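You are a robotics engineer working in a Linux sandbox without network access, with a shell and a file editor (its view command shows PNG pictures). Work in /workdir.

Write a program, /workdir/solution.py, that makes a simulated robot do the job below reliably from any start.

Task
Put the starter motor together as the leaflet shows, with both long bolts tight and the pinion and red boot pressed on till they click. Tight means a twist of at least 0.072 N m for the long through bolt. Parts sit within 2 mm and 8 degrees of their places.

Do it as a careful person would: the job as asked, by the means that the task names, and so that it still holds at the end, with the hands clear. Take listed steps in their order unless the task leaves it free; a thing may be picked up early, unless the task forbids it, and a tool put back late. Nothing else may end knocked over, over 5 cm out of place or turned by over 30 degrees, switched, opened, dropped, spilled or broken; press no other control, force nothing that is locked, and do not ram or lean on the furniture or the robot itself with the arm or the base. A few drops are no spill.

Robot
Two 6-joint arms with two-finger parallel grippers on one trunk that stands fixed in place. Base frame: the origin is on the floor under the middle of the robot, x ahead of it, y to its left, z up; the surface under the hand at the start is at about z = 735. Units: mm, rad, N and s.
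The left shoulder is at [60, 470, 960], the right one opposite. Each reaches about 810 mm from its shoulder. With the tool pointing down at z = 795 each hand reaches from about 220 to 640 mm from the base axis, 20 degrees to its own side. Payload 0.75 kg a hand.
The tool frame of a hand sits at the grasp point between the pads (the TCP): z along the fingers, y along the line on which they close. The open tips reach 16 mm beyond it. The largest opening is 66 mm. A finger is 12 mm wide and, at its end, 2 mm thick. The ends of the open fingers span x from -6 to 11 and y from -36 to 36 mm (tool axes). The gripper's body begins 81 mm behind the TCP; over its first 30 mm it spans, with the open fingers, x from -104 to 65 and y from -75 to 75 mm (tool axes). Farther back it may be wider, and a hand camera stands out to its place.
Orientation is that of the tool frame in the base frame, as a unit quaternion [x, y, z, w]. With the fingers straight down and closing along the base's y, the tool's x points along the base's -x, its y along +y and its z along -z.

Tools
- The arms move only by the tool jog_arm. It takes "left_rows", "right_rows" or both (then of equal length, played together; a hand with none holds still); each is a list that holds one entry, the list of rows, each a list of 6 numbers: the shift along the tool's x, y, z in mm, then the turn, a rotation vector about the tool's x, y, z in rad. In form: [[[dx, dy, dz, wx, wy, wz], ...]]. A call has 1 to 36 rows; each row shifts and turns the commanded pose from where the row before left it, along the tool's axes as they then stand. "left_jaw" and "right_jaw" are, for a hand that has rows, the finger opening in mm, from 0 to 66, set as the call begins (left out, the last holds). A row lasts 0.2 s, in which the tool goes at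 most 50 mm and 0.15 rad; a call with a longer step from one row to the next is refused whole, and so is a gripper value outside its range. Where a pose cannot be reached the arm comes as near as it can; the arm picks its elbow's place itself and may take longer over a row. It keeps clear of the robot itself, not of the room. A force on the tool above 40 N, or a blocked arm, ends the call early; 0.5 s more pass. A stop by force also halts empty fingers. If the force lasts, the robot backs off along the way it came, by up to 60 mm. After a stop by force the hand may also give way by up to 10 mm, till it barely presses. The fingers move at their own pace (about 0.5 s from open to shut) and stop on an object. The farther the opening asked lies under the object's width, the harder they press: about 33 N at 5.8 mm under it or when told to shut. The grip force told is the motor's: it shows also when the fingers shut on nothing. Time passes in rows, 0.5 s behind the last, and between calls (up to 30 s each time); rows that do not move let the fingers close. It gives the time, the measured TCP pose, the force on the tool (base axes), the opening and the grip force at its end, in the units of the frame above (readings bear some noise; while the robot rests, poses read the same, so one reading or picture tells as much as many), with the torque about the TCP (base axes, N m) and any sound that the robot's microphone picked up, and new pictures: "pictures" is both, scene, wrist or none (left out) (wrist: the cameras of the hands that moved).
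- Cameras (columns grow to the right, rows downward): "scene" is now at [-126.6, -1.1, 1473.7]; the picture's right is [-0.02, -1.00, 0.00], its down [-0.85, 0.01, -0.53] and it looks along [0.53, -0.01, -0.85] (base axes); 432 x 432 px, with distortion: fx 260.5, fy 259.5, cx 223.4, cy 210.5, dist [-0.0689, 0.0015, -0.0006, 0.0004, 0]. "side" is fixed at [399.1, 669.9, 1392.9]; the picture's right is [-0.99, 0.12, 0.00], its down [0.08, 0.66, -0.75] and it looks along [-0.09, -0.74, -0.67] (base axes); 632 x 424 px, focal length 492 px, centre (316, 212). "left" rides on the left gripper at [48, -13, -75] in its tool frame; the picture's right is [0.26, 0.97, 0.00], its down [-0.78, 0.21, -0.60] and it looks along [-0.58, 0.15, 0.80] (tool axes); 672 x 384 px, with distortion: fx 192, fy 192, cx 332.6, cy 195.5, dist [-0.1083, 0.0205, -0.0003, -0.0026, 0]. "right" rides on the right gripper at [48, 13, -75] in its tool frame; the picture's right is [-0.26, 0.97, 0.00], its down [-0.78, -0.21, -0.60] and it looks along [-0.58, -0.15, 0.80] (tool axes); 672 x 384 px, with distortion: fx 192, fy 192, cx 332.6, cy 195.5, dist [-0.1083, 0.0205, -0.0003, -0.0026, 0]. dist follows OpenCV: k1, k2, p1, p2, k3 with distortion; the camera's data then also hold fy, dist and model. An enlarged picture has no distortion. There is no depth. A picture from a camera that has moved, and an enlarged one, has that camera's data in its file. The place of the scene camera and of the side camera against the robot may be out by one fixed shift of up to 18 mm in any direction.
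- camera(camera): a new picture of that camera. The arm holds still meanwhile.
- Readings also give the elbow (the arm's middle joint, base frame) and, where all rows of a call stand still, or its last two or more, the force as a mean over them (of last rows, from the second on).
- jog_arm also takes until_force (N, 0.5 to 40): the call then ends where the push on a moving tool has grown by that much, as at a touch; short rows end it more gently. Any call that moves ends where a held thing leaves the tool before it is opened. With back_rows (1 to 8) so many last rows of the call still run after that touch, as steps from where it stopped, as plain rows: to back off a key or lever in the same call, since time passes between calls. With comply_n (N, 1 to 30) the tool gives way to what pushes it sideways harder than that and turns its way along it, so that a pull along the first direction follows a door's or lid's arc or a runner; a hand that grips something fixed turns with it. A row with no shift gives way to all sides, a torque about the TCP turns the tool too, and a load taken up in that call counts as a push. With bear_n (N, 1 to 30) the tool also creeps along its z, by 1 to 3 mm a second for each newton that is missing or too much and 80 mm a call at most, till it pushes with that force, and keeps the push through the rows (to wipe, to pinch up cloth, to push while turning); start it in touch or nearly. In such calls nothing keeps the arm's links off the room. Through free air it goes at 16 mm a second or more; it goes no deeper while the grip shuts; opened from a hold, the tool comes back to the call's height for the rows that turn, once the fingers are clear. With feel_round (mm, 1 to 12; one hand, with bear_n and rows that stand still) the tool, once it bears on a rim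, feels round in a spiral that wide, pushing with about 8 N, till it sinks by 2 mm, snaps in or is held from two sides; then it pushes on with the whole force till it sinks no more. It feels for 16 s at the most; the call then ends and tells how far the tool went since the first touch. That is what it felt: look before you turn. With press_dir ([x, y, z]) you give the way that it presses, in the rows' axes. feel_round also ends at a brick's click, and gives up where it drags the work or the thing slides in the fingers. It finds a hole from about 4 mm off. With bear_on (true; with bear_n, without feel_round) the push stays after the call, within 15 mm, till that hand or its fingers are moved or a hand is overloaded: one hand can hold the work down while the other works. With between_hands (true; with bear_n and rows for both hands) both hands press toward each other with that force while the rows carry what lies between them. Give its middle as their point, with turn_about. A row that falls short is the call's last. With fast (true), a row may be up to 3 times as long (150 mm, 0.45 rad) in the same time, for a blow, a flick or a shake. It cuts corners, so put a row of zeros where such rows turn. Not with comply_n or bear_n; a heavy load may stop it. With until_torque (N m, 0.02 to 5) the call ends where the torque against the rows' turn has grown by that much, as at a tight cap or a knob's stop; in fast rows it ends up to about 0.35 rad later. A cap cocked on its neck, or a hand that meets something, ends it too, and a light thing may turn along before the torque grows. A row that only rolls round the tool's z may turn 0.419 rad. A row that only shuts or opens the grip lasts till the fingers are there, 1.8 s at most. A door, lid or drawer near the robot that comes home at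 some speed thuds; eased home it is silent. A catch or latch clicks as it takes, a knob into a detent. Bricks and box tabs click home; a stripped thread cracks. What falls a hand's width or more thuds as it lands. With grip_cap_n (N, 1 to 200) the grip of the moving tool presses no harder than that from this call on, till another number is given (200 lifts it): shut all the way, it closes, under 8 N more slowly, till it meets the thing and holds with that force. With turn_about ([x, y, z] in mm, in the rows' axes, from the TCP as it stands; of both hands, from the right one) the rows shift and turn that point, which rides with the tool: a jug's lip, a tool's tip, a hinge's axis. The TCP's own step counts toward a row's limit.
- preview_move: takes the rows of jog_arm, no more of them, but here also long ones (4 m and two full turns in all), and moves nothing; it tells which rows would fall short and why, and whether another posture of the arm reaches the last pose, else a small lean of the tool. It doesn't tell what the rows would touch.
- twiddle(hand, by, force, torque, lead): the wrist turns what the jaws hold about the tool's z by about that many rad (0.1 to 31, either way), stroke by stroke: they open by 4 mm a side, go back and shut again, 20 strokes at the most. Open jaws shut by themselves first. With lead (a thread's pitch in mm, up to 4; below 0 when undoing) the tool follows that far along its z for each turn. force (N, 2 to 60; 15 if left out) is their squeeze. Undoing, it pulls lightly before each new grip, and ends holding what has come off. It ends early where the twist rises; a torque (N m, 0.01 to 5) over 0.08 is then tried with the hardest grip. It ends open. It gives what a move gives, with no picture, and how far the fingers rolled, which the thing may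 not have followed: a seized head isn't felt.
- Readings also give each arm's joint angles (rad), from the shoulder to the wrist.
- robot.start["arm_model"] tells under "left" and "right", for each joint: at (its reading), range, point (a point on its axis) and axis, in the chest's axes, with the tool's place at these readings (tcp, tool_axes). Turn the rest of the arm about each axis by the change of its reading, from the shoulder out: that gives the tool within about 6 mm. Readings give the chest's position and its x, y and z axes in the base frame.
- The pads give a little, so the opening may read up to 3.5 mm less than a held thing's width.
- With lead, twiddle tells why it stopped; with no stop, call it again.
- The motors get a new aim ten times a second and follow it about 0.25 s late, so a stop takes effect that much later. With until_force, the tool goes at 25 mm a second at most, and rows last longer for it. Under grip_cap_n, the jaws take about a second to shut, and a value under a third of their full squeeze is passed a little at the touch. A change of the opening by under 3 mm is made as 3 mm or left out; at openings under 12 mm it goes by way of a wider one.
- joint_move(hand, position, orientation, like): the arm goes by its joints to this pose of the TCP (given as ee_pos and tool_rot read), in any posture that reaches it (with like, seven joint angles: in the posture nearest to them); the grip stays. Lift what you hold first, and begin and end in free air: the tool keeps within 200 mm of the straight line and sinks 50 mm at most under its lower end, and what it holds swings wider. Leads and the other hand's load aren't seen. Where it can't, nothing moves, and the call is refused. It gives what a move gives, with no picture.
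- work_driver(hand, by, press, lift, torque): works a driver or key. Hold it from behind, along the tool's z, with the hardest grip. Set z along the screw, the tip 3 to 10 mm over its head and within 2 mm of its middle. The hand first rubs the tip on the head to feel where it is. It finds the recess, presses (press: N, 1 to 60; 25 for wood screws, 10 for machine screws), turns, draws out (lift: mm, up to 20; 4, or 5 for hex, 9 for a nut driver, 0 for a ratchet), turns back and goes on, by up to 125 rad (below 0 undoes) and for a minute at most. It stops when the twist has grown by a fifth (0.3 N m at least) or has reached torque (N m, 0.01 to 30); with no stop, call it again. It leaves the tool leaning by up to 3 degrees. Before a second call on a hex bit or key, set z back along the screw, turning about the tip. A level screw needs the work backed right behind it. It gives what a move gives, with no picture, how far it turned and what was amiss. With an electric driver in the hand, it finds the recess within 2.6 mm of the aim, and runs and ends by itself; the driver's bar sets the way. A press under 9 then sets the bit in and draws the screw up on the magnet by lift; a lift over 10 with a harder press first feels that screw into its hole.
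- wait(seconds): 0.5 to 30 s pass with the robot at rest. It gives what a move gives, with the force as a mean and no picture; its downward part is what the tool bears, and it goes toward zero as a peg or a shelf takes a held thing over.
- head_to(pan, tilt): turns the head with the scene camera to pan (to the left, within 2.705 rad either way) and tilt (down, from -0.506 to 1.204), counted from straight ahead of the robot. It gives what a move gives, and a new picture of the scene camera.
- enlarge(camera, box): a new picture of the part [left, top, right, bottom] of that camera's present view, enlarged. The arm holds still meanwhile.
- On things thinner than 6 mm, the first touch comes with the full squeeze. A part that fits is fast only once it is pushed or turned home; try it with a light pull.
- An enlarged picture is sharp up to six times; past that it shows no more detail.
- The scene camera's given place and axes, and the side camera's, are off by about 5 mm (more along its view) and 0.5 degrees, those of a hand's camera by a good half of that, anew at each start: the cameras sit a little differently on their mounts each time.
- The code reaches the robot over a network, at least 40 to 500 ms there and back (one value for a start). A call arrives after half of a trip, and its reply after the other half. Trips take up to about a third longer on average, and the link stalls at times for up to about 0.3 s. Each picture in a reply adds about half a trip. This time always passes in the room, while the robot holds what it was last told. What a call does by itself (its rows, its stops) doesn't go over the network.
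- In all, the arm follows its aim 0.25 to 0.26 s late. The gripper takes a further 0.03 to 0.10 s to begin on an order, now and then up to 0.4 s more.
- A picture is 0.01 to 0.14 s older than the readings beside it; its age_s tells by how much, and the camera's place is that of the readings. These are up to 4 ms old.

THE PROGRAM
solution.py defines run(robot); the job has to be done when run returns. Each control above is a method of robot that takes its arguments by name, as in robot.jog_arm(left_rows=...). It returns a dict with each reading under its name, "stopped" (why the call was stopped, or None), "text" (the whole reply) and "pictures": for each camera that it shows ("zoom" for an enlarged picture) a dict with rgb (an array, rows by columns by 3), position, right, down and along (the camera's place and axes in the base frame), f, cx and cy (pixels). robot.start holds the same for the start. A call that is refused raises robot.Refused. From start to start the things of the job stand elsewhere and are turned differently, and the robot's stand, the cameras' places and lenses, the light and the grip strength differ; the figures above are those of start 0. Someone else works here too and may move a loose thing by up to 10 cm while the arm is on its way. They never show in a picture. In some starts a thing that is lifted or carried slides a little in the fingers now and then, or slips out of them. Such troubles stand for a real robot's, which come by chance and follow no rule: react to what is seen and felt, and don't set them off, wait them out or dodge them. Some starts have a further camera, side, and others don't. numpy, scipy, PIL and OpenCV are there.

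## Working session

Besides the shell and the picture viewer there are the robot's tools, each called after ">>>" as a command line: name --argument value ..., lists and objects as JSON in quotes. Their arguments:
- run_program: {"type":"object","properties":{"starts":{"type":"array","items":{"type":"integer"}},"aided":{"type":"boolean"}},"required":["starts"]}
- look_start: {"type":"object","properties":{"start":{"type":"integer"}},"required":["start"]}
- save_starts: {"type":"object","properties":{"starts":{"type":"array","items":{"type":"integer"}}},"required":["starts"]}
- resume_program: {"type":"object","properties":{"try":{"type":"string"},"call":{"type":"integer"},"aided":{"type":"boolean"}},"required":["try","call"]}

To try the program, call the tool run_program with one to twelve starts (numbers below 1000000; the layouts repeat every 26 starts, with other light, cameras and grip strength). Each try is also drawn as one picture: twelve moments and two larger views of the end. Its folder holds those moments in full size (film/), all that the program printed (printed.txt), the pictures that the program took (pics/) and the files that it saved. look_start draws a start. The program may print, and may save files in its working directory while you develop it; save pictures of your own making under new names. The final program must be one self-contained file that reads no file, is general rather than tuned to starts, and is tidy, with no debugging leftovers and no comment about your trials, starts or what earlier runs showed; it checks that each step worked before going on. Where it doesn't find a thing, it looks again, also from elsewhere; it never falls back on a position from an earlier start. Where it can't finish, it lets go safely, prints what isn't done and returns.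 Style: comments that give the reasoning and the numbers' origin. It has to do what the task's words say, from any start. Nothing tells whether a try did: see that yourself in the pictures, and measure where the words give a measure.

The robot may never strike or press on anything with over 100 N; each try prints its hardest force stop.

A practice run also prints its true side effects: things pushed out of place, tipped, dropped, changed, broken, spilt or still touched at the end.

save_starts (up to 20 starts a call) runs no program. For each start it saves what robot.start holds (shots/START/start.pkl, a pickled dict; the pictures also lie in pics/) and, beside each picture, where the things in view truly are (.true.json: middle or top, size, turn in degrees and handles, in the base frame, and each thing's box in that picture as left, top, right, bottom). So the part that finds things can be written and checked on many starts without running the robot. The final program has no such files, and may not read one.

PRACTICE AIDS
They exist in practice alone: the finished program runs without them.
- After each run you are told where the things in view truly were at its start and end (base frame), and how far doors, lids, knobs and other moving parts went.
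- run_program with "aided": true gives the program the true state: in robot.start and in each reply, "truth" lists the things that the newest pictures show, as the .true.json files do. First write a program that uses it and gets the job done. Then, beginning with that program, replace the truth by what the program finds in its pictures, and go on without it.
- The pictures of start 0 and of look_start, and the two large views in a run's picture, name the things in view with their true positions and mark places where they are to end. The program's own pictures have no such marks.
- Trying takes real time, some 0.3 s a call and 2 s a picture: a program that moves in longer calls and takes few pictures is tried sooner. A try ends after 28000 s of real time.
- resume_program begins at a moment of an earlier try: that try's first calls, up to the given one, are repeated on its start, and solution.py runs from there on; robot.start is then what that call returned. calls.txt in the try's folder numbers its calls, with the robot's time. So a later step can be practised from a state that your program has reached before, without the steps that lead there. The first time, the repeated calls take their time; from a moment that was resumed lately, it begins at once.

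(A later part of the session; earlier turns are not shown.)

```bash
cd /workdir; cat src/m_fit.py src/n_job.py
```

```text
# ---------------------------------------------------------------------------
# Putting a part into the motor
# ---------------------------------------------------------------------------

# A soft arm that presses down also slides away from its shoulder. So a part comes down a little short
# of its hole and slides in. For each try: by how much short, and how far to the side (mm).
TRIES = [(1.1, 0), (1.1, 0), (0.3, 0), (1.9, 0), (1.1, 0.6), (1.1, -0.6), (0, 0), (1.1, 0), (2.5, 0), (0.7, 0)]
AWKWARD = 24  # a plan that costs more than this is weighed against a detour
ROUND_THE_RING = (((0, 0, 0.8), 57.2, None),)
# The fingertips press on the gear beside the hub, and on the boot's top: their opening, and their
# height over the seat. Before they click, the pinion stands 0.7 mm proud and the boot 1.8 mm.
PRESS_POINTS = {PINION: (13, 10.9), BOOT: (0, 19.8)}
# A push fit takes up to 45 N, and the joints' friction takes up some 7 N more.
# The robot's own force limit ends the last of these pushes.
PUSHES = 14, 21, 27, 32, 36, 46, 52, 58


def askew(kind, seated):
    """Ways in which a part may sit badly: cocked on one edge, a brush tipped out of its
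    box, or a bolt that hangs in the cover with its foot beside the hole."""
    pivot, lift = (Z * 62, 0) if kind is BOLT else (kind.middle, kind.radius)
    tilts = np.array({BOLT: [5], BRUSH: [10, 28, 46]}.get(kind, [8])) * DEG
    return [seated @ pose(pivot + Z * lift * math.sin(tilt), rot(rot(Z * a * DEG) @ X * tilt)) @ pose(-pivot)
            for tilt in tilts for a in range(0, 360, 45)]


class Fitter(Handler):
    def guide(self, step):
        return next(p for p in self.fitted if p.kind is step.guide)

    def course(self, step, height):
        """The pose of a step's part at this height over its seat."""
        guide, seat = nearest_alike(step.guide, self.guide(step).in_motor, np.eye(4)), np.array(step.seat, float)
        # The guide's mouth may lie off its ideal place; armature and cover give way as the part goes down.
        mouth = (*seat[:2], ARMATURE.height if step.guide is ARMATURE else 0)
        off = apply(guide, mouth) - mouth
        share = min(max(height, 0) / step.mouth, 1) if step.guide in (ARMATURE, COVER) else 1
        turn = heading(guide) if step.guide is HOLDER else 0
        return self.bracket.T @ pose(seat + off * [share, share, 0] + Z * height) @ spin(turn)

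    def on_motor(self, T):
        return T is not None and np.linalg.norm((T - self.bracket.T)[:2, 3]) < 52

    def aim(self, T):
        """The tool pose that puts the held part at T, or at what counts as T, with the least turn."""
        return self.hold.tool_for(nearest_alike(self.hold.part.kind, T, self.hold.uncanted))

    def height(self, step):
        return apply(inv(self.bracket.T), self.hold.uncanted[:3, 3])[2] - step.seat[2]

    def wish(self, kind):
        """What a grasp has to allow at the seat of the next part of this kind: the arguments of `Planner.move`."""
        step = [s for s in STEPS if s.kind is kind][sum(p.kind is kind for p in self.fitted)]
        seat = up(step.release) @ self.bracket.T @ pose(step.seat)
        return look_alikes(kind, seat), step.clear + 9, step.most_lean, step.cant

    def shift(self, part, detour):
        note("detour", part.kind, cost=detour.cost, arm=detour.arm.side, lean=detour.grasp.lean)
        self.pick(part, detour)
        self.put_down(detour.target)

    def move_aside(self, part, near):
        """Lay a part down near a place, ready for its own turn. Returns whether there was a way."""
        self.locate(part)
        detour = Planner(self.room, self.arms, part).detour(near, *self.wish(part.kind))
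        if detour:
            self.shift(part, detour)
        return bool(detour)

    def draw_nearer(self, part):
        """Nip a part whichever way a hand can, and set it down a little nearer. Returns whether there was a way."""
        nip = not self.on_motor(part.T) and Planner(self.room, self.arms, part).nip()
        if not nip:
            return False
        arm, opening, T, end = nip
        note("nearer", part.kind, arm=arm.side, way=gap(T, end))
        self.use(arm)
        self.room.travel(arm, pose(standoff(T, part)) @ T, margin=12, jaw=opening)
        arm.go(T)
        arm.settle(T, Z * TIP, across=1, along=1, tries=5)
        arm.set_jaw(0, rows=6, grip_cap_n=SQUEEZE.get(part.kind, 200))
        # The robot ends the call if the part slips out; it is looked for afterwards in any case.
        with contextlib.suppress(Stopped):
            for P in (up(14) @ T, up(14) @ end, end):
                arm.go(P)
        arm.set_jaw(opening, grip_cap_n=200)
        part.T = pose(apply(end @ inv(T), part.centre) - part.centre) @ part.T
        self.room.lift_clear(arm)
        return True

    def fetch(self, part):
        """Take the part in a grasp that will do for its seat. If need be, it is first laid down
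        another way, a taller neighbour is moved out of the hand's way, or it is drawn nearer."""
        for _ in range(5):
            if not self.on_motor(part.T):
                self.locate(part)
            planner, wish = Planner(self.room, self.arms, part), self.wish(part.kind)
            plan = planner.move(part.T, *wish)
            detour = (not plan or plan.cost > AWKWARD) and planner.detour((part.centre + self.bracket.centre) / 2, *wish)
            if plan and not (detour and detour.cost + EXTRA_MOVE < plan.cost):
                note("plan", part.kind, cost=plan.cost, arm=plan.arm.side, lean=plan.grasp.lean)
                return self.pick(part, plan)
            if detour:
                self.shift(part, detour)
                continue
            ways = [(p, (p.centre - part.centre) * [1, 1, 0]) for p in self.room.parts
                    if p.in_motor is None and p.T is not None and p is not part]
            ways.sort(key=lambda way: np.linalg.norm(way[1]) - way[0].kind.height)
            if not any(self.move_aside(p, p.centre + 150 * unit(way)) for p, way in ways[:2]
                       if np.linalg.norm(way) < 40 + p.kind.height + p.kind.radius) and not self.draw_nearer(part):
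                break
        raise Trouble(f"there is no way to take hold of the {part.kind.name}")

    def look_again(self, step, height):
        """See both the held part and the place at this height that it has to pass."""
        self.check_hold()
        self.sight_motor(self.hold.arm, self.course(step, height)[:3, 3], self.guide(step))

    def insert(self, step):
        hold, arm = self.hold, self.hold.arm
        self.use(arm)
        hold.cant, above = hold.grasp.cant(step.cant), self.course(step, step.clear + 15)
        self.room.travel(arm, arm.within_reach(hold.tool_for(nearest_alike(step.kind, above, hold.target))), CARRY_MARGIN)
        self.look_again(step, step.mouth)
        T = self.aim(self.course(step, step.release))
        if not np.isfinite(arm.strain(T)) or leeway(self.room, T, arm.width, self.room.cloud()) < -2:
            raise Trouble(f"the {step.kind.name} sits badly in the fingers")
        arm.go(self.aim(self.course(step, step.clear + 4)))
        if step.cant:
            return self.hover(step)
        outward, level = unit((hold.T[:3, 3] - arm.shoulder) * [1, 1, 0]), step.mouth
        for short, aside in TRIES:
            shift = pose(aside * np.cross(Z, outward) - short * outward)
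            arm.go(self.aim(shift @ self.course(step, level + 4.5)))
            self.look_again(step, level)
            arm.settle(self.aim(shift @ self.course(step, level + 3)), hold.in_tool[:3, 3], across=0.5, along=1.3, tries=5)
            note("settled", step.kind, off=gap(shift @ self.course(step, level + 3), hold.T)[:3])
            level = self.lower(step, shift @ self.course(step, level))
            if 1.5 < level < step.inside and step.kind is not BOOT:
                # Caught on a rim, it may have swung in the fingers instead of going down.
                self.check_hold()
                level = self.height(step)
                if angle_between(hold.T[:3, 2], Z) > 8 * DEG:
                    raise Trouble(f"the {step.kind.name} has tipped in the fingers")
            if level < step.inside:
                return
            if step.mouth + 0.6 < level < step.mouth + 4 and np.linalg.norm(hold.felt) < 2:
                hold.lies_lower(level - step.mouth - 0.2)
                level = self.height(step)
        raise Trouble(f"the {step.kind.name} does not go in")

    def lower(self, step, first):
        """Go down by way of the pose `first`, in short moves that keep the push under 8 N,
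        until the part goes no farther. Returns the height reached."""
        arm = self.hold.arm
        way = arm.line(self.aim(first))
        while True:
            height = self.height(step)
            arm.follow(way + arm.line(self.aim(self.course(step, max(height - 6.5, -3))), *way[-1:]), free=False)
            way = []
            note("lower", step.kind, h=self.height(step), off=gap(self.course(step, self.height(step)), self.hold.T)[:2], F=arm.force)
            if self.height(step) > height - 0.8 or self.height(step) < 1:
                return self.height(step)
            if step.kind is BOLT and 14 < self.height(step) < step.mouth - 5:
                # It is through the cover's ear, and its foot has still to find the bracket's.
                arm.go(self.aim(self.course(step, 8)))
                self.look_again(step, 0)
                arm.settle(self.aim(self.course(step, 6)), self.hold.in_tool[:3, 3], across=0.8, along=2.5, tries=4)

    def hover(self, step):
        """A finger inside the ring cannot pass the spigot: the ring is let go just above it."""
        hold, arm = self.hold, self.hold.arm
        for height in (step.mouth + 30, step.mouth + 7):
            arm.go(self.aim(self.course(step, height)))
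            self.look_again(step, step.mouth)
        spigot = apply(self.bracket.T, BRACKET.cloud)
        for height in np.arange(step.mouth + 0.5, step.mouth + 7, 0.5):
            T = self.aim(self.course(step, height))
            if self.room.clearance(T, fingers(arm.width), spigot) > 1.5:
                break
        arm.settle(T, apply(hold.in_tool, hold.grasp.point), across=0.4, along=0.7, tries=10)
        note("settled", step.kind, off=gap(self.course(step, height), hold.uncanted)[:3], h=height)

    def centre_ring(self, step, ring):
        """A ring that hangs on the spigot lies off centre, and by 3 mm off its outer side dips below the
        flange. One finger scoops that side up and in; then both close round the ring to just its width."""
        seat, cloud = self.course(step, 0), self.room.cloud([ring])
        off = (ring.centre - seat[:3, 3]) * [1, 1, 0]
        way, beyond = unit(off), np.clip(np.linalg.norm(off) - 2, 0, 4)
        across = np.cross(Z, way)

        def scoop(T):
            """T, shifted toward the ring and tipped about its far fingertip."""
            far_tip = T[:3, 3] + TIP * T[:3, 2] - 33 * way
            return pose(far_tip + beyond * way, rot(across * beyond / 66)) @ pose(-far_tip) @ T

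        choices = [(arm.strain(seat @ g.T) + 25 * ((seat @ g.T)[:3, 1] @ across) ** 2 + g.lean / 5, arm, g)
                   for g in grasps(RING, ROUND_THE_RING) if g.lean <= 36 for arm in self.arms]
        for cost, arm, grasp in sorted(choices, key=lambda choice: choice[0]):
            T = seat @ grasp.T
            if np.isfinite(cost) and all(leeway(self.room, up(1) @ P, 66, cloud) >= 0 for P in (T, scoop(T))):
                break
        else:
            raise Trouble("there is no way to get at the seal ring")
        self.use(arm)
        self.room.travel(arm, up(100) @ T, jaw=66)
        for height in (20, 9):
            self.sight_motor(arm, ring.centre)
            T = self.course(step, 0) @ grasp.T
            arm.go(up(height) @ scoop(T))
        if beyond > 0.5:
            arm.settle(scoop(T), Z * TIP, across=0.7, along=0.6, tries=8)
            arm.go(pose(Z * 0.5 - 2.5 * way) @ T, pace=2, free=False)
        arm.settle(T, Z * TIP, across=0.6, along=0.5, tries=8)
        note("centre", RING, off=gap(T, arm.tool), lean=grasp.lean, cost=cost, ring=off)
        for opening in (grasp.width, 66):
            # The robot ends the call when the ring drops away from the fingers.
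            with contextlib.suppress(Stopped):
                arm.set_jaw(opening)
        self.room.lift_clear(arm)

    def touch_top(self, step, part):
        """Set an arm's fingertips on a part that has to be pressed, and return the arm."""
        opening, level = PRESS_POINTS[step.kind]
        cloud, top = self.room.cloud([part]), pose(self.course(step, level)[:3, 3])
        # The hand leans a little, so that it is the tips' lower corner that bears, 1 mm off the axis.
        leans = [(tilt, pose(axes=hand_axes(yaw * DEG, tilt * DEG)) @ pose((-TIP_MIDDLE - 4 * np.sign(tilt), 0, -TIP)))
                 for yaw in range(0, 360, 15) for tilt in range(-37, 40, 5) if abs(tilt) > 2]
        choices = [(arm.strain(top @ T) + (tilt / 8) ** 2, arm, T) for tilt, T in leans for arm in self.arms]
        for cost, arm, T in sorted(choices, key=lambda choice: choice[0]):
            if np.isfinite(cost) and leeway(self.room, up(-2) @ top @ T, opening, cloud) > 1:
                break
        else:
            raise Trouble(f"there is no way to get at the {step.kind.name}")
        note("plan", step.kind, cost=cost, arm=arm.side, lean=math.acos(-T[2, 2]) / DEG)
        self.use(arm)
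        self.room.travel(arm, up(14) @ top @ T, margin=12, jaw=opening)
        for height in (6, 2):
            self.sight_motor(arm, top[:3, 3], self.guide(step))
            top = pose(self.course(step, level)[:3, 3])
            arm.go(up(height) @ top @ T)
        arm.settle(up(2) @ top @ T, Z * TIP, across=0.6, along=1, tries=8)
        for _ in range(4):
            height = arm.tool[2, 3]
            arm.go(up(height - 4 - (top @ T)[2, 3]) @ top @ T, free=False)
            note("touch", step.kind, off=gap(top @ T, arm.tool), F=arm.force)
            if arm.tool[2, 3] > height - 1:
                break
        return arm

    @property
    def clicks(self):
        return sum(arm.clicks for arm in self.arms)

    def press_home(self, step, part, clicks):
        """Press harder and harder until more than so many clicks have been heard."""
        if self.clicks == clicks:
            arm = self.touch_top(step, part)
            for push in PUSHES:
                with contextlib.suppress(Stopped):
                    arm.bear(push, 6)
                note("press", step.kind, push=push, F=arm.force, z=arm.tool[2, 3])
                if self.clicks > clicks:
                    break
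            arm.bear(0)
            self.room.lift_clear(arm)
        if self.clicks == clicks:
            raise Trouble(f"the {step.kind.name} does not click")
        if not self.inspect(step, part):
            raise Trouble(f"the {step.kind.name} is not in its place")
< truncated lines 273-316 >
... head is held
    height: float  # of the fingertips over the ear
    angle: float
    pace: float  # rad a row
    push: float  # N; without it the motor turns along with the bolt


# The fingertips end 1.5 mm behind the wrist's axis. A head that is held near that axis can be spun a
# long way; one that may slip is held farther in, and turned by less than the cross in it repeats.
SPIN = Stroke(1.2, 1.3, -2 * WOUND_BACK, 0.3, 14)
NUDGE = Stroke(2.5, 0.6, 1.05, 0.05, 20)
WRING = Stroke(3, 0.6, 0.72, 0.01, 26)
# The wrist's torque reading is too coarse for a bolt this small, so the twist is told from the turn:
# fingers that squeeze with 33 N slip at about 0.09 N m, and a seated bolt gains 0.076 N m a rad.
# While they slip slowly, it creeps on by some 5 degrees a stroke.
TIGHT, SLIP_PER_N, TWIST_PER_RAD = 0.072, 0.09 / 33, 0.076


def cross_angle(view, T):
    """How the cross in the head of a bolt at T is turned, within a quarter turn. The eight edges
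    on which its slots meet the cone tell the turn; the two circles of the head's top pin its middle."""
    inner, outer = np.array([0.68, 0.68, 71.9]), np.array([2.79, 0.68, 74])
    slots = [rot(Z * k * 90 * DEG) * [1, mirror, 1] for k in range(4) for mirror in (-1, 1)]
    spokes = np.array([rot(Z * k * math.pi / 16) @ X for k in range(32)])
    points = np.vstack([np.linspace(inner, outer, 21)[1::2] @ R.T for R in slots] + [r * spokes + 74 * Z for r in (2.86, 3.63)])
    tangents = np.vstack([[unit(R @ (outer - inner))] * 10 for R in slots] + [np.cross(Z, spokes)] * 2)
    return max(np.arange(0, 90, 1.5) * DEG,
               key=lambda angle: best_shift(view, *edge_pixels(view, T @ spin(angle), points, tangents), 16, 1, 1.0)[1])


class Seat:
    """A hand's place over a bolt: the tool's axes, and where the hand has come to know the ear."""

    def __init__(self, bolt, arm, axes, ear):
        self.bolt, self.arm, self.axes, self.ear, self.squeeze = bolt, arm, axes, ear, 0


class Bolter(Fitter):
    def ear(self, bolt):
        return self.bracket.T @ pose((*bolt.in_motor[:2, 3], EAR_TOP))

    def sight_ear(self, bolt, views, level=None):
        """Where a bolt's ear is, from the motor's top alone. One view tells
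        its height poorly, so that is then given as `level`."""
        top, ear = [p for p in self.fitted if p.kind in (COVER, BOLT)], self.ear(bolt)
        solids = [Placed(solid, inv(ear) @ p.T) for p in top for solid in p.kind.solids]
        ear[2, 3] = level or ear[2, 3]
        fit = fit_edges(solids, ear, views, [2, 2, 0.1 if level else 2, 0.01, 0.01, 0.02], self.room.bodies(top, ear[:3, 3]), 8)
        self.place_motor(fit.T @ inv(self.ear(bolt)) @ self.bracket.T)
        note("ear", BOLT, views[-1], z=bolt.in_motor[2, 3], top=fit.share, change=gap(ear, fit.T))
        return fit.T[:3, 3]

    def track(self, seat):
        """Each grip drags the motor by a millimetre or two."""
        view = self.sight_motor(seat.arm, self.ear(seat.bolt)[:3, 3])
        seat.ear[:2] = self.sight_ear(seat.bolt, [view], seat.ear[2])[:2]

    def reach_over(self, bolt):
        """Bring the arm that stands upright most easily over a bolt, and wind its wrist back;
        on the way it sees the ear from three sides."""
        place = self.ear(bolt)[:3, 3]
        spots = [(arm, tilt, hand_axes(math.atan2(*(place - arm.shoulder)[1::-1]), tilt * DEG))
                 for arm in self.arms for tilt in range(0, 10, 2)]
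        arm, _, axes = min(spots, key=lambda s: min(s[0].strain(pose(place, s[2]) @ up(-TIP)), 1e3) + 10 * s[1])
        self.use(arm)
        self.room.travel(arm, arm.within_reach(up(36) @ pose(place, axes) @ up(-TIP)), jaw=HEAD_ROOM)
        self.sight_motor(arm, place)
        arm.go(arm.within_reach(up(15) @ pose(self.ear(bolt)[:3, 3], axes) @ up(-TIP)))
        views = []
        for angle in (1.4, -0.7, WOUND_BACK):
            arm.roll(angle - arm.rolled)
            views.append(arm.look(ball(self.ear(bolt)[:3, 3], 36)))
        seat = Seat(bolt, arm, axes, self.sight_ear(bolt, views))
        self.track(seat)
        return seat

    def take_head(self, seat, stroke):
        # While the head stands high, the fingertips keep away from the cover, whose rim they could catch.
        arm, height = seat.arm, max(stroke.height, seat.bolt.in_motor[2, 3] - BOLT_SEAT - 0.6)
        for _ in range(6):
            T = pose(seat.ear, seat.axes)
            T = T @ spin(heading(inv(T) @ arm.tool)) @ pose((-stroke.off_axis, 0, -TIP - height))
            if np.linalg.norm((T - arm.tool)[:2, 3]) > 3:
                # Level with the head, they would push it along.
                way = arm.line(up(T[2, 3] + OVER_HEAD - arm.tool[2, 3]) @ arm.tool)
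                arm.follow(way + arm.line(up(OVER_HEAD) @ T, way[-1]))
            arm.settle(T, Z * TIP, across=0.6, along=0.45, tries=12)
            arm.set_jaw(0, rows=1, grip_cap_n=200)
            note("nip", BOLT, miss=apply(inv(T), apply(arm.tool, Z * TIP)) - Z * TIP, width=arm.width, h=seat.ear[2])
            # The head reads 7.3 to 8.2 mm: a wider grip is on the ear, a narrower one on the head's bevel.
            seat.ear[2] += 0.5 * (arm.width > 9.5) - 0.3 * (arm.width < 7.2)
            if 7 < arm.width <= 9.5:
                seat.squeeze = arm.squeeze
                return
            arm.set_jaw(HEAD_ROOM, rows=1)
            arm.go(up(2) @ T)
            self.track(seat)
        raise Trouble("the fingers miss the bolt's head")

    def turn(self, seat, stroke):
        """One stroke with a fresh grip. Returns how far the fingers turned before they left the head."""
        arm, bolt = seat.arm, seat.bolt
        self.take_head(seat, stroke)
        arm.bear(stroke.push, 2)
        start = arm.rolled
        with contextlib.suppress(Stopped):
            arm.roll(stroke.angle, stroke.pace)
        rolled = arm.rolled - start
        bolt.in_motor[2, 3] = max(bolt.in_motor[2, 3] - rolled * LEAD, BOLT_SEAT)
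        note("stroke", BOLT, twist=stroke.pace, ended=arm.reply["stopped"], turned=rolled, F=arm.force, width=arm.width, y=bolt.in_motor[1, 3])
        arm.bear(0, 2)
        arm.set_jaw(HEAD_ROOM, rows=1)
        # Short strokes go on from where the last one ended, so that they drag the motor round, not away.
        if arm.rolled + max(stroke.angle, NUDGE.angle) > -WOUND_BACK:
            arm.go(up(OVER_HEAD) @ arm.tool)
            arm.roll(WOUND_BACK - arm.rolled)
        self.track(seat)
        return rolled

    def run_down(self, seat):
        """Spin a bolt down to a tenth of a millimetre above its seat, going by the thread's lead."""
        for _ in range(14):
            left = (seat.bolt.in_motor[2, 3] - BOLT_SEAT - 0.1) / LEAD
            if left < NUDGE.angle:
                return
            self.turn(seat, SPIN._replace(angle=left / math.ceil(left / SPIN.angle)))
        raise Trouble("a bolt cannot be spun")

    def draw_on(self, bolt):
        seat = self.reach_over(bolt)
        self.run_down(seat)
        self.room.lift_clear(seat.arm)

    def head_angle(self, seat):
        """How a bolt is turned in the motor, within a quarter turn."""
        T = pose(seat.bolt.T[:3, 3]) @ spin(heading(self.bracket.T))
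        view = seat.arm.look(ball(apply(T, Z * BOLT.height), 8))
        head = match(BOLT.solids, [T], view, 1.5, [1, 1, 0.3, 0.002, 0.002, 0.002], self.surroundings(seat.bolt), start=4)
        angle = cross_angle(view, head.T)
        note("head", BOLT, view, head, angle=angle / DEG, change=gap(T, head.T))
        return angle

    def make_tight(self, bolt):
        """Turn a bolt till the fingers slip on it, and wring it on from there to well over the mark.
        A poor grip slips early, so the bolt has to resist four grips in a row, and all but stand in the last."""
        seat = self.reach_over(bolt)
        self.run_down(seat)
        angle = self.head_angle(seat)
        for _ in range(30):
            stroke = WRING if bolt.crept else NUDGE
            rolled, before, angle = self.turn(seat, stroke), angle, self.head_angle(seat)
            turned = wrap(before - angle - NUDGE.angle / 2, 90 * DEG) + NUDGE.angle / 2
            if rolled > stroke.angle / 2:
                bolt.crept = [] if turned > 0.7 * rolled else bolt.crept + [turned]
            twist = 0.9 * SLIP_PER_N * seat.squeeze + TWIST_PER_RAD * sum(bolt.crept[1:])
            note("turned", BOLT, by=turned / DEG, twist=twist)
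            # Weak fingers gain little by more strokes, and have to make do with a smaller margin.
            margin = 1.4 if len(bolt.crept) < 10 else 1.15
            if len(bolt.crept) >= 4 and turned < 12 * DEG and twist >= margin * TIGHT:
                return self.room.lift_clear(seat.arm)
        raise Trouble("a bolt does not get tight")


# ---------------------------------------------------------------------------
# The whole job
# ---------------------------------------------------------------------------

PATIENCE = 900  # s after which no further attempt at one step is begun
EASY_STRETCH = 570  # mm from shoulder to wrist; beyond it an upright hand comes to rest 2 mm off in height


class Job(Bolter):
    @property
    def clock(self):
        return max(arm.reply["clock"] for arm in self.arms)

    def stretch(self, T):
        """How far an arm has to stretch to turn the farther bolt of a motor at T."""
        wrists = apply(T, [(0, y, EAR_TOP + HAND_LENGTH - TIP) for y in (-EAR, EAR)])
        return max(min(np.linalg.norm(wrist - arm.shoulder) for arm in self.arms) for wrist in wrists)

    def set_bracket(self):
        """A bracket that stands too far off for that is set up to 40 mm nearer."""
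        bracket = self.bracket
        if bracket.in_motor is not None and self.stretch(bracket.T) < EASY_STRETCH:
            return
        bracket.in_motor = None
        self.locate(bracket)
        if self.home is None:
            self.home, cloud = upright(bracket.T), self.room.cloud([bracket])[:, :2]
            spots = [pose(rot(Z * a * DEG) @ X * d) @ self.home for a in range(120, 241, 15) for d in (10, 20, 30, 40)]
            # Hands work within some 85 mm of the motor's axis.
            spot = min(spots, key=lambda T: self.stretch(T) + max(85 - np.linalg.norm(cloud - T[:2, 3], axis=1).min(), 0))
            plan = Planner(self.room, self.arms, bracket).move(bracket.T, [spot])
            if plan:
                note("plan", BRACKET, cost=plan.cost, arm=plan.arm.side, lean=plan.grasp.lean)
                self.pick(bracket, plan)
                self.put_down(spot)
                self.locate(bracket)
        bracket.T, bracket.in_motor = upright(bracket.T), np.eye(4)

    def fit_part(self, step, part):
        for _ in range(4):
            if not self.hold and self.on_motor(part.T):
                if self.inspect(step, part):
                    return
                if part.kind is RING and part.T is not None:
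                    self.centre_ring(step, part)
                    continue
            try:
                if not self.hold:
                    self.fetch(part)
            except Missing:
                # It may be in the motor after all: the next attempt looks there first.
                part.T = self.course(step, 0) if part.T is None else part.T
                raise
            self.insert(step)
            self.let_go()
        raise Trouble(f"the {step.kind.name} does not sit in its place")

    def recover(self, trouble, put_back):
        """After a mishap: take the hands up out of the parts, and see what is still held."""
        hold = self.hold
        if hold:
            hold.arm.set_jaw(0)
            if not hold.grasp.holds(hold.arm.width):
                hold.part.T = hold.T if hold.part is not self.bracket and self.on_motor(hold.T) else None
                hold.arm.hold = None
        for arm in self.arms:
            if arm.tool[2, 3] < BOARD_Z + 150:
                if not arm.hold:
                    arm.set_jaw(min(arm.width + 8, 66), grip_cap_n=200)
                self.room.lift_clear(arm)
        if isinstance(trouble, Lost):
            self.find_motor()
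        # Only a grasp that was chosen for a seat in the motor is of further use.
        if self.hold and (put_back or hold.part is self.bracket or not self.on_motor(hold.target)):
            T = hold.source
            if hold.part is not self.bracket and self.on_motor(T):
                T = pose(Planner(self.room, self.arms, hold.part).free_spots(T[:3, 3])[0]) @ spin(heading(T))
            try:
                self.put_down(T)
            except Trouble:
                self.let_go()

    def persist(self, action, *arguments):
        """Do it, and after a mishap do it again; at every second one, what is held is put back and taken anew."""
        last, began = None, self.clock
        for attempt in range(7):
            if self.clock > began + PATIENCE:
                break
            try:
                if last:
                    self.recover(last, attempt % 2 == 0)
                return action(*arguments)
            except Trouble as trouble:
                print(f"Setback: {trouble}.")
                note("trouble", None, why=str(trouble))
                last = trouble
        raise last

    def tighten(self):
        """The first bolt is only run down at first, so that the cover is drawn on evenly.
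        Since one bolt may ease the other, the second is tried again at the end."""
        first, second = (p for p in self.fitted if p.kind is BOLT)
        # The bolts have lined the cover up.
        for part in (self.guide(STEPS[9]), first, second):
            x, y, z = part.in_motor[:3, 3]
            part.in_motor = pose((0, round(y / EAR) * EAR, z))
        self.persist(self.draw_on, first)
        for bolt in (second, first, second):
            self.persist(self.make_tight, bolt)

    def carry_out(self, step):
        loose = [p for p in self.room.parts if p.kind is step.kind and p.in_motor is None]
        part, clicks = min(loose, key=lambda p: np.inf if p.T is None else -p.centre[1]), self.clicks
        self.persist(self.fit_part, step, part)
        if step.kind in PRESS_POINTS:
            self.persist(self.press_home, step, part, clicks)

    def tasks(self):
        """The job in the leaflet's order: (what is done, how)."""
        yield "finding the parts", self.get_ready
        yield "setting the end bracket", functools.partial(self.persist, self.set_bracket)
        for step in STEPS:
            if step.kind is PINION:
                yield "tightening the bolts", self.tighten
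            yield f"fitting the {step.kind.name}", functools.partial(self.carry_out, step)

    def stand_back(self):
        """Put down what is still held, and take both hands away."""
        for action in (lambda: self.recover(None, True), lambda: self.use(None)):
            try:
                action()
            except Trouble as trouble:
                print(f"The hands may not be clear: {trouble}.")
```

```bash
cd /workdir; sed -n 268,300p src/m_fit.py; sed -n 1,20p src/n_job.py; cat src/l_hands.py src/z_run.py
```

```text
            self.room.lift_clear(arm)
        if self.clicks == clicks:
            raise Trouble(f"the {step.kind.name} does not click")
        if not self.inspect(step, part):
            raise Trouble(f"the {step.kind.name} is not in its place")

    def inspect(self, step, part):
        """Whether a part has gone home; a second look, from elsewhere, has the last word.
        If it has not, it keeps the pose in which it is seen, or None."""
        kind, left = step.kind, part.T
        for yaw in (0, 60):
            part.T = nearest_alike(kind, self.course(step, 0), left)
            top = apply(part.T, Z * kind.height)
            near = [arm for arm in self.arms if not yaw and kind is not BOLT and np.linalg.norm(arm.tool[:3, 3] - top) < 70]
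            arm = near[0] if near else self.look_at(top, 45, yaw, apply(part.T, Z * 4) if kind is BOLT else None)
            self.sight_motor(arm, part.centre)
            part.T = seated = nearest_alike(kind, self.course(step, 0), left)
            view, others = arm.look(self.frame(part, seated, 9)), self.surroundings(part)
            # If its guide holds it sideways, its place in the picture tells its height.
            home = fit_edges(kind.solids, seated, [view], [0.4, 0.4, 2, 0.015, 0.015, 0.05], others, 8)
            guesses = [left] + askew(kind, seated) + [up(h) @ seated for h in (0, step.inside, step.mouth)]
            free = match(kind.solids, guesses, view, 4 + 0.3 * kind.radius, [3, 3, 2, 0.06, 0.06, 0.06], others, 4, 5.5)
            off, free_off = gap(seated, home.T), gap(seated, free.T)
            note("inspect", kind, view, home, off=off, free=free_off, free_share=free.share)
            elsewhere = np.abs(free_off[:3]).max() > 2 or np.linalg.norm(free_off[3:]) > 5 * DEG
            astray = off[2] > (3.5 if kind in PRESS_POINTS else 1.8) or math.hypot(*off[:2]) > 2.3
            if home.share > SEEN - 0.03 and not astray and not (elsewhere and free.share > home.share + 0.08):
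                found = inv(self.bracket.T) @ home.T
                part.T, part.in_motor = home.T, pose([*found[:2, 3], step.seat[2]]) @ spin(heading(found))
                return True
        # Once round the armature, the ring can be nowhere else.
        part.T = free.T if free.share > SEEN - 0.08 * (kind is RING) else None
        return False


# ---------------------------------------------------------------------------
# Turning the bolts with the fingers
# ---------------------------------------------------------------------------

EAR_TOP = 75.0  # the height of the cover's ears, on which the bolts' heads come down
BOLT_SEAT = EAR_TOP - 69.8  # the height of a bolt's foot then
HEAD_ROOM = 16  # the opening with which the fingers pass round a head, clear of the cover's boss
OVER_HEAD = 7  # the rise that takes the fingertips off a head
LEAD = 0.8 / (2 * math.pi)  # of an M5 thread, mm per rad
WOUND_BACK = -2.8  # rad; the wrist rolls by 3.05 either way


class Stroke(NamedTuple):
    off_axis: float  # how far from the wrist's axis the head is held
    height: float  # of the fingertips over the ear
    angle: float
    pace: float  # rad a row
    push: float  # N; without it the motor turns along with the bolt


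# ---------------------------------------------------------------------------
# Taking parts up and putting them down
# ---------------------------------------------------------------------------

CARRY_MARGIN = 20  # mm round a carried part, which may slide in the fingers on the way
SQUEEZE = {SHIM: 10, BOOT: 5}  # N, for the thin and the soft; all else gets what the gripper has


class Hold:
    """A part in a hand."""

    def __init__(self, plan, part):
        self.arm, self.grasp, self.target, self.part, self.source = plan.arm, plan.grasp, plan.target, part, part.T
        self.in_tool, self.cant = inv(self.arm.tool) @ part.T, np.eye(4)
        self.felt = np.zeros(3)  # how far it has been felt to lie from where it is seen, in the tool's axes
        # The fingers have drawn it to their middle.
        self.in_tool[1, 3] -= apply(self.in_tool, self.grasp.point)[1]

    @property
    def T(self):
        return self.arm.tool @ self.in_tool

    @property
    def hull(self):
        kind = self.part.kind
        ends = [(kind.radius * math.cos(a), kind.radius * math.sin(a), z)
                for a in np.arange(12) * 30 * DEG for z in (0, kind.height)]
        return Hull(apply(self.in_tool, ends), False)

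    @property
    def uncanted(self):
        return self.T @ inv(self.cant)

    def tool_for(self, T):
        return T @ self.cant @ inv(self.in_tool)

    def lies_lower(self, by):
        """A touch has shown that. One camera errs mostly in depth, so it lies that much farther along the line of sight."""
        sight = self.in_tool[:3, 3] - self.arm.mount[:3, 3]
        step = sight * min(by, 2.5) / max(-self.arm.tool[2, :3] @ sight, 0.6 * np.linalg.norm(sight))
        self.felt, self.in_tool = self.felt + step, pose(step) @ self.in_tool


def standoff(T, part):
    """The shift that takes the fingertips of a tool at T back from a part, and clear of its top."""
    tips = apply(T, (TIP_MIDDLE, 0, TIP))
    return approach(T) * (np.clip(apply(part.T, part.kind.outline)[:, 2].max() - tips[2], 0, 25) + 9)


class Handler(Scout):
    def pick(self, part, plan):
        arm, grasp, kind = plan.arm, plan.grasp, part.kind
        self.use(arm)
        T = part.T @ grasp.T
        back = standoff(T, part)
        self.room.travel(arm, pose(back) @ T, margin=12, jaw=grasp.opening)
        # A last look, from almost where the hand will grip, takes out the arm's own errors.
        view = arm.look(self.frame(part, part.T, 6))
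        fit = match(kind.solids, [part.T], view, 5, [3, 3, 3, 0.01, 0.01, 0.05], self.surroundings(part), start=5.5)
        note("pregrasp", kind, view, fit)
        if fit.share < SEEN:
            self.miss(part)
            raise Trouble(f"the {kind.name} is not where it was")
        part.T = fit.T if kind.fold else nearest_alike(kind, fit.T, part.T)
        T, point = part.T @ grasp.T, apply(inv(grasp.T), grasp.point)
        arm.go(pose(back / 2) @ T)
        arm.go(T)
        arm.settle(T, point, across=0.8, along=0.5, tries=8)
        note("grasp", kind, miss=apply(arm.tool, point) - apply(T, point))
        arm.set_jaw(0, rows=1, grip_cap_n=SQUEEZE.get(kind, 200))
        arm.set_jaw(0)
        note("shut", kind, width=arm.width)
        if not grasp.holds(arm.width):
            part.mishaps.append((arm, T[:3, :3]))
            raise Trouble(f"the fingers shut to {arm.width:.1f} mm on the {kind.name}")
        arm.hold, part.T = Hold(plan, part), None
        if kind is BOLT and fit.T[2, 2] > 0.9:
            # It comes out of a hole along its own axis.
            arm.go(arm.within_reach(pose(fit.T[:3, 2] * 64) @ arm.tool))
        self.room.lift_clear(arm)
        self.check_hold()

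    def check_hold(self):
        """See how the part sits in the fingers; it may have slid since the last look."""
        hold = self.hold
        arm, kind = hold.arm, hold.part.kind
        if not hold.grasp.holds(arm.width):
            raise Trouble(f"the {kind.name} has left the fingers")
        # Between flat fingers it can shift along them and swing about the closing line, but little else.
        axes = np.kron(np.eye(2), arm.tool[:3, :3])
        spread = axes @ np.diag(np.square([2, 0.5, 2, 0.02, 0.05, 0.03])) @ axes.T
        # The rubber boot flattens between them, to 0.5 mm more than they read.
        flattened = (1 - (arm.width + 0.5) / hold.grasp.width) * (kind is BOOT)
        shape = pose(axes=np.eye(3) - flattened * np.outer(hold.in_tool[1, :3], hold.in_tool[1, :3]))
        solids = [Placed(solid, shape @ pose(-hold.grasp.point)) for solid in kind.solids]
        T = arm.tool @ pose(-hold.felt) @ hold.in_tool @ pose(hold.grasp.point)
        others = self.room.bodies([hold.part], T[:3, 3])
        view = arm.look(self.frame(hold.part, hold.T, 4))
        fit = match(solids, [T], view, 2.5, spread, others, start=5.5)
        if fit.share < SEEN + 0.04:
            view = arm.look(self.frame(hold.part, hold.T, 12))
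            swings = [nudge(T, np.r_[0, 0, 0, axes[:3, 1] * a * DEG]) for a in range(-36, 37, 6)]
            swung = match(solids, swings, view, 11, 4 * spread, others, 4)
            fit = swung if swung.share > max(SEEN, fit.share + 0.05) else fit
        fit = fit._replace(T=fit.T @ pose(-hold.grasp.point))
        note("hold", kind, view, fit, change=gap(hold.in_tool, pose(hold.felt) @ inv(view.tool) @ fit.T))
        if fit.share < SEEN - 0.08:
            raise Trouble(f"the {kind.name} is not seen in the fingers")
        hold.in_tool = pose(hold.felt) @ inv(view.tool) @ fit.T

    def let_go(self):
        """Take the push off, open a little and leave upward."""
        hold, arm = self.hold, self.hold.arm
        arm.follow([arm.q], free=False)
        hold.part.T, arm.hold = hold.T, None
        arm.set_jaw(min(hold.grasp.width + RELEASE, 66), grip_cap_n=200)
        arm.go(pose(standoff(arm.tool, hold.part)) @ arm.tool)
        arm.go(arm.within_reach(up(12) @ arm.tool))
        # Wide open, the fingers hide least from the camera.
        for opening in (66, 50, 36):
            if opening > arm.width and self.room.clearance(arm.tool, fingers(opening), self.room.cloud()) > 4:
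                return arm.set_jaw(opening)

    def put_down(self, T):
        hold, hold.cant = self.hold, np.eye(4)
        self.room.travel(hold.arm, hold.tool_for(up(20) @ T), CARRY_MARGIN)
        # Even if it is not seen, it is better set down than let fall.
        with contextlib.suppress(Trouble):
            self.check_hold()
        for height in (6, 1, -3):
            hold.arm.go(hold.tool_for(up(height) @ T), free=height > 3)
        self.let_go()


def run(robot):
    job = Job(robot)
    tasks = list(job.tasks())
    for index, (_, action) in enumerate(tasks):
        try:
            action()
        except (Trouble, robot.Refused) as trouble:
            print(f"Stopped, since {trouble}. Not done: {', '.join(what for what, _ in tasks[index:])}.")
            break
    else:
        print("The starter motor is put together.")
    job.stand_back()
```

```bash
cd /workdir; cat src/k_steps.py
```

```text
# ---------------------------------------------------------------------------
# The leaflet's steps
# ---------------------------------------------------------------------------

class Step(NamedTuple):
    kind: Kind
    seat: tuple  # where its foot belongs, in the bracket's frame
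    guide: Kind  # the part that it has to get into or over
    mouth: float  # how high over the seat it gets to the first tight place
    clear: float  # how high over the seat it is clear of all the rest
    inside: float  # below this height it is past the last tight place, and may be let go
    most_lean: float = 48
    cant: float = 0  # degrees; the ring is tipped up so that the finger inside it passes the armature

    @property
    def release(self):
        """A height at which the hand must have room to let go."""
        return self.mouth + 2 if self.cant else min(self.inside - 0.7, 4)


STEPS = [
    Step(BEARING, (0, 0, 8.1), BRACKET, 4.3, 16, 3.0),
    Step(HOLDER, (0, 0, 12.8), BRACKET, 6.2, 12, 4.2),
    Step(BRUSH, (0, BOX, 15.0), HOLDER, 7, 10, 4.8, most_lean=54),
    Step(BRUSH, (0, -BOX, 15.0), HOLDER, 7, 14, 4.8, most_lean=54),
    Step(ARMATURE, (0, 0, 2.5), BRACKET, 12.6, 26, 3.0),
    Step(RING, (0, 0, 10.4), BRACKET, 8.2, 94, 4.8, most_lean=30, cant=22),
    Step(HOUSING, (0, 0, 13.7), ARMATURE, 34.3, 91, 2.2),
    Step(SHIM, (0, 0, 67), ARMATURE, 35.3, 38, 6.0),
    Step(COVER, (0, 0, 65.2), ARMATURE, 37.1, 40, 2.5),
    Step(BOLT, (0, EAR, 10), COVER, 65.1, 68, 3.0),
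    Step(BOLT, (0, -EAR, 10), COVER, 65.1, 70, 3.0),
    Step(PINION, (0, 0, 90), ARMATURE, 12.3, 14, 9.0),
    Step(BOOT, (STUD, 0, 10.1), BRACKET, 12.4, 14, 9.0, most_lean=30)]
# The large and the plain are looked for first, so that the small are not mistaken for bits of them.
SEARCH_ORDER = [BRACKET, COVER, HOUSING, ARMATURE, BOOT, RING, HOLDER, BEARING, SHIM, BOLT, PINION, BRUSH]
SEEN = 0.38  # a part is there if this share of its edges is; true fits give 0.45 to 0.7


# ---------------------------------------------------------------------------
# Keeping track of the parts and the motor
# ---------------------------------------------------------------------------

class Scout:
    def __init__(self, robot):
        self.robot, self.room = robot, Room()
        self.arms = [Arm(robot, side) for side in ("left", "right")]
        self.bracket = self.room.bracket
        self.room.parts += [Part(step.kind) for step in STEPS]
        self.misses = []  # (kind, place) where a close look did not find it
        self.scene = self.home = None

    @property
    def hold(self):
        return next((arm.hold for arm in self.arms if arm.hold), None)

    def use(self, arm):
        """The other arm makes way; with None, both do."""
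        for other in self.arms:
            if other is not arm:
                self.room.park(other)

    def survey(self):
        self.use(None)
        return Survey(overview(self.robot, "scene", self.scene))

    def find_board(self):
        self.use(None)
        for tilt in (0.9, 0.8, 1.0):
            self.scene = View(self.robot.head_to(pan=0.0, tilt=tilt)["pictures"]["scene"])
            survey = self.survey()
            board = survey.board()
            if board.share < SEEN:
                continue
            # The board lies level on the bench and its size is known: that corrects the camera's given place.
            self.room.board = pose([*board.T[:2, 3], BOARD_Z]) @ spin(heading(board.T))
            for view in (self.scene, survey.view):
                view.T = self.room.board @ inv(board.T) @ view.T
            leaflet = survey.leaflet()
            self.room.walls[1:] = [] if leaflet is None else [Hull(apply(leaflet, LEAFLET.corners), False)]
            self.take_stock(survey)
            if self.bracket.T is not None:
                self.bracket.T, self.bracket.in_motor = upright(self.bracket.T), np.eye(4)
                return
        raise Trouble("the parts board with the end bracket is not in sight")

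    def get_ready(self):
        """Calibrate both arms on the bracket; that counts only if it has stayed put meanwhile."""
        self.find_board()
        for arm in self.arms:
            for _ in range(3):
                self.use(arm)
                arm.errors, was = np.zeros(len(ERROR_SPREAD)), self.bracket.T
                calibrated = calibrate(arm, self.room, self.bracket)
                self.find_motor()
                note("calibrated", BRACKET, ok=calibrated, change=gap(was, self.bracket.T))
                if calibrated and np.linalg.norm(gap(was, self.bracket.T)[:2]) < 3:
                    self.place_motor(was)
                    break
            else:
                raise Trouble(f"the {arm.side} hand does not see the bracket")

    # -- loose parts

    def miss(self, part):
        """It is not where it was thought to be, so it has to be searched for."""
        if part is not self.bracket:
            self.misses.append((part.kind, part.centre))
            part.T = None

    def missed(self, kind, place):
        return sum(k is kind and np.linalg.norm(p - place) < 12 for k, p in self.misses)

    def take_stock(self, survey, only=None):
        """Place the loose parts by a survey, or only this one."""
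        room = self.room
        wanted = [only] if only else [p for p in room.parts if p.in_motor is None]
        for part in room.parts:
            if part.T is not None and part not in wanted:
                survey.take(part.body, 2)
        for part in sorted(wanted, key=lambda p: SEARCH_ORDER.index(p.kind)):
            part.T = next((T for score, share, T in survey.candidates(part.kind, room)
                           if score > 0.03 and self.missed(part.kind, apply(T, part.kind.middle)) < 2), None)
            if part.T is not None:
                survey.take(part.body, 2)
        if not only:
            for body in [p.body for p in room.parts if p.T is not None] + [(FIXTURES, room.board), (room.walls, np.eye(4))]:
                survey.take(body, 6)
            room.clutter = survey.clutter()

    def search(self, part):
        """Look over the bench from the head; failing that, from the hands, which see behind things."""
        self.take_stock(self.survey())
        for x, y in itertools.product((70, -40), (150, -150, 300, 0, -300)):
            if part.T is not None:
                return
            arm = self.look_at(apply(self.room.board, (x, y, 0)), 150, 0)
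            view = arm.view_of(self.robot.camera(camera=arm.side)["pictures"][arm.side])
            survey = Survey(overview(self.robot, arm.side, view))
            survey.take(view.near[0], 3)
            self.take_stock(survey, part)

    def look_at(self, point, distance, yaw, also=None):
        """Point the hand that does it most easily at a place, and return its arm.
        also: a second point, which the motor must not hide from it."""
        usual = [yaw + d for d in (0, -25, 25, -50, 50)], [12, 6, 18, 24, 30, 36, 42, 48]
        unusual = [yaw + d for d in range(0, 360, 30)], [12, 0, 24, 36, 48, -12, -24]
        for (yaws, tilts), farther in itertools.product((usual, unusual), (0, 30, 60)):
            spots = []
            for arm in self.arms:
                for cost, T in self.room.viewpoints(arm, point, distance + farther, yaws, tilts):
                    if also is None or not self.behind_motor(also, (T @ arm.mount)[:3, 3]):
                        spots.append((cost, T, arm))
                        break
            if spots:
                _, T, arm = min(spots, key=lambda spot: spot[0])
                self.use(arm)
                self.room.travel(arm, T, jaw=66)
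                return arm
        raise Trouble("a place is out of both hands' sight")

    def behind_motor(self, point, eye):
        sights = point + 3.5 * np.array([X, -X, Y, -Y]) - eye
        return (depth_along([(self.motor, self.bracket.T)], eye, unit(sights)) < np.linalg.norm(sights, axis=1)).any()

    def surroundings(self, part):
        return self.room.bodies([part], part.centre)

    def frame(self, part, T, margin):
        """Points to frame what shows of a part at T."""
        points = apply(T, part.kind.outline)
        if part.kind is BOLT and self.room.on_rest(BOLT, T):
            points = apply(T, [Z * 55, Z * BOLT.height])
        return (points[:, None] + margin * CUBE_DIRECTIONS).reshape(-1, 3)

    def locate(self, part):
        """Find out from close by how a loose part lies."""
        for _ in range(6):
            if part.T is None:
                self.search(part)
            if part.T is None:
                break
            top = np.r_[part.centre[:2], apply(part.T, part.kind.outline)[:, 2].max()]
            arm = self.look_at(top, 45, 50 * self.missed(part.kind, part.centre))
            view = arm.look(self.frame(part, part.T, 16))
            fit = recognise(part.kind, part.T, view, self.room, self.surroundings(part), 15)
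            note("locate", part.kind, view, fit)
            if fit.share > SEEN and stands_out(view, (part.kind.solids, fit.T), self.surroundings(part)):
                part.T = fit.T
                return
            self.miss(part)
        raise Missing(f"the {part.kind.name} is not to be found")

    # -- the motor

    @property
    def fitted(self):
        return [p for p in self.room.parts if p.in_motor is not None]

    @property
    def motor(self):
        """The solids of all that is fitted, in the bracket's frame."""
        return [Placed(solid, p.in_motor) for p in self.fitted for solid in p.kind.solids]

    def place_motor(self, T):
        for part in self.fitted:
            part.T = T @ part.in_motor

    def find_motor(self):
        """Look for the motor from the head: first where it was, then up to 110 mm round there."""
        self.use(None)
        for doubt, turn in ((6, 0), (110, 40)):
            frame = zoom_frame(self.scene, ball(self.bracket.centre + 30 * Z, 75 + doubt))
            view = View(self.robot.enlarge(camera="scene", box=frame)["pictures"]["zoom"], self.scene.T)
            guesses = [upright(self.bracket.T) @ spin(a * DEG) for a in range(-turn, turn + 1, 8)]
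            fit = match(self.motor, guesses, view, doubt, [8, 8, 0.3, 0.003, 0.003, 0.1], self.surroundings(self.bracket)[:1], 4)
            note("found", BRACKET, change=gap(self.bracket.T, fit.T), share=fit.share)
            if fit.share > SEEN:
                return self.place_motor(upright(fit.T))
        raise Trouble("the motor is not to be found")

    def sight_motor(self, arm, point, guide=None):
        """Take the motor's place afresh from a picture of what lies round this point of it.
        It stands loose on the board, so any touch may have shifted or turned it."""
        spread = [2, 2, 2, 0.004, 0.004, 0.03]
        for doubt, turn in ((7, 5), (35, 20), (7, 5)):
            view = arm.look(np.vstack([ball(point, 24), ball(self.bracket.centre, 23 + doubt)]))
            view.near += [(arm.hold.part.kind.solids, arm.hold.T)] if arm.hold else []
            hidden = self.room.bodies(self.fitted, point)
            level = pose(self.bracket.T[:3, 3]) @ spin(heading(self.bracket.T))
            fit = fit_edges(self.motor, level, [view], spread, hidden, 5.5)
            guesses = [level @ spin(a * DEG) for a in range(-turn, turn + 1, 5)]
            moved = match(self.motor, guesses, view, doubt, spread, hidden, start=5.5)
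            fit = moved if moved.share > fit.share + 0.02 else fit
            note("motor", BRACKET, view, fit, solids=self.motor, change=gap(self.bracket.T, fit.T))
            if fit.share > SEEN - 0.03:
                point = apply(fit.T @ inv(self.bracket.T), point)
                self.place_motor(fit.T)
                if doubt < 10:
                    if guide not in (None, self.bracket):
                        self.refit(guide, view)
                    return view
            elif doubt > 10:
                break
        raise Lost("the motor is not where it was")

    def refit(self, part, view):
        """A fitted part has some play: the armature leans in its bearing, the others shift and turn."""
        spread = [0.2, 0.2, 0.2, 0.012, 0.012, 0.01] if part.kind is ARMATURE else [0.4, 0.4, 0.1, 0.003, 0.003, 0.02]
        fit = fit_edges(part.kind.solids, part.T, [view], spread, self.surroundings(part), 5.5)
        note("refit", part.kind, view, fit, change=gap(part.T, fit.T))
        if fit.share > SEEN and fit.length > 100:
            part.T, part.in_motor = fit.T, inv(self.bracket.T) @ fit.T


def upright(T):
    """T, standing level on the board."""
    return pose([*T[:2, 3], BOARD_Z]) @ spin(heading(T))
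```

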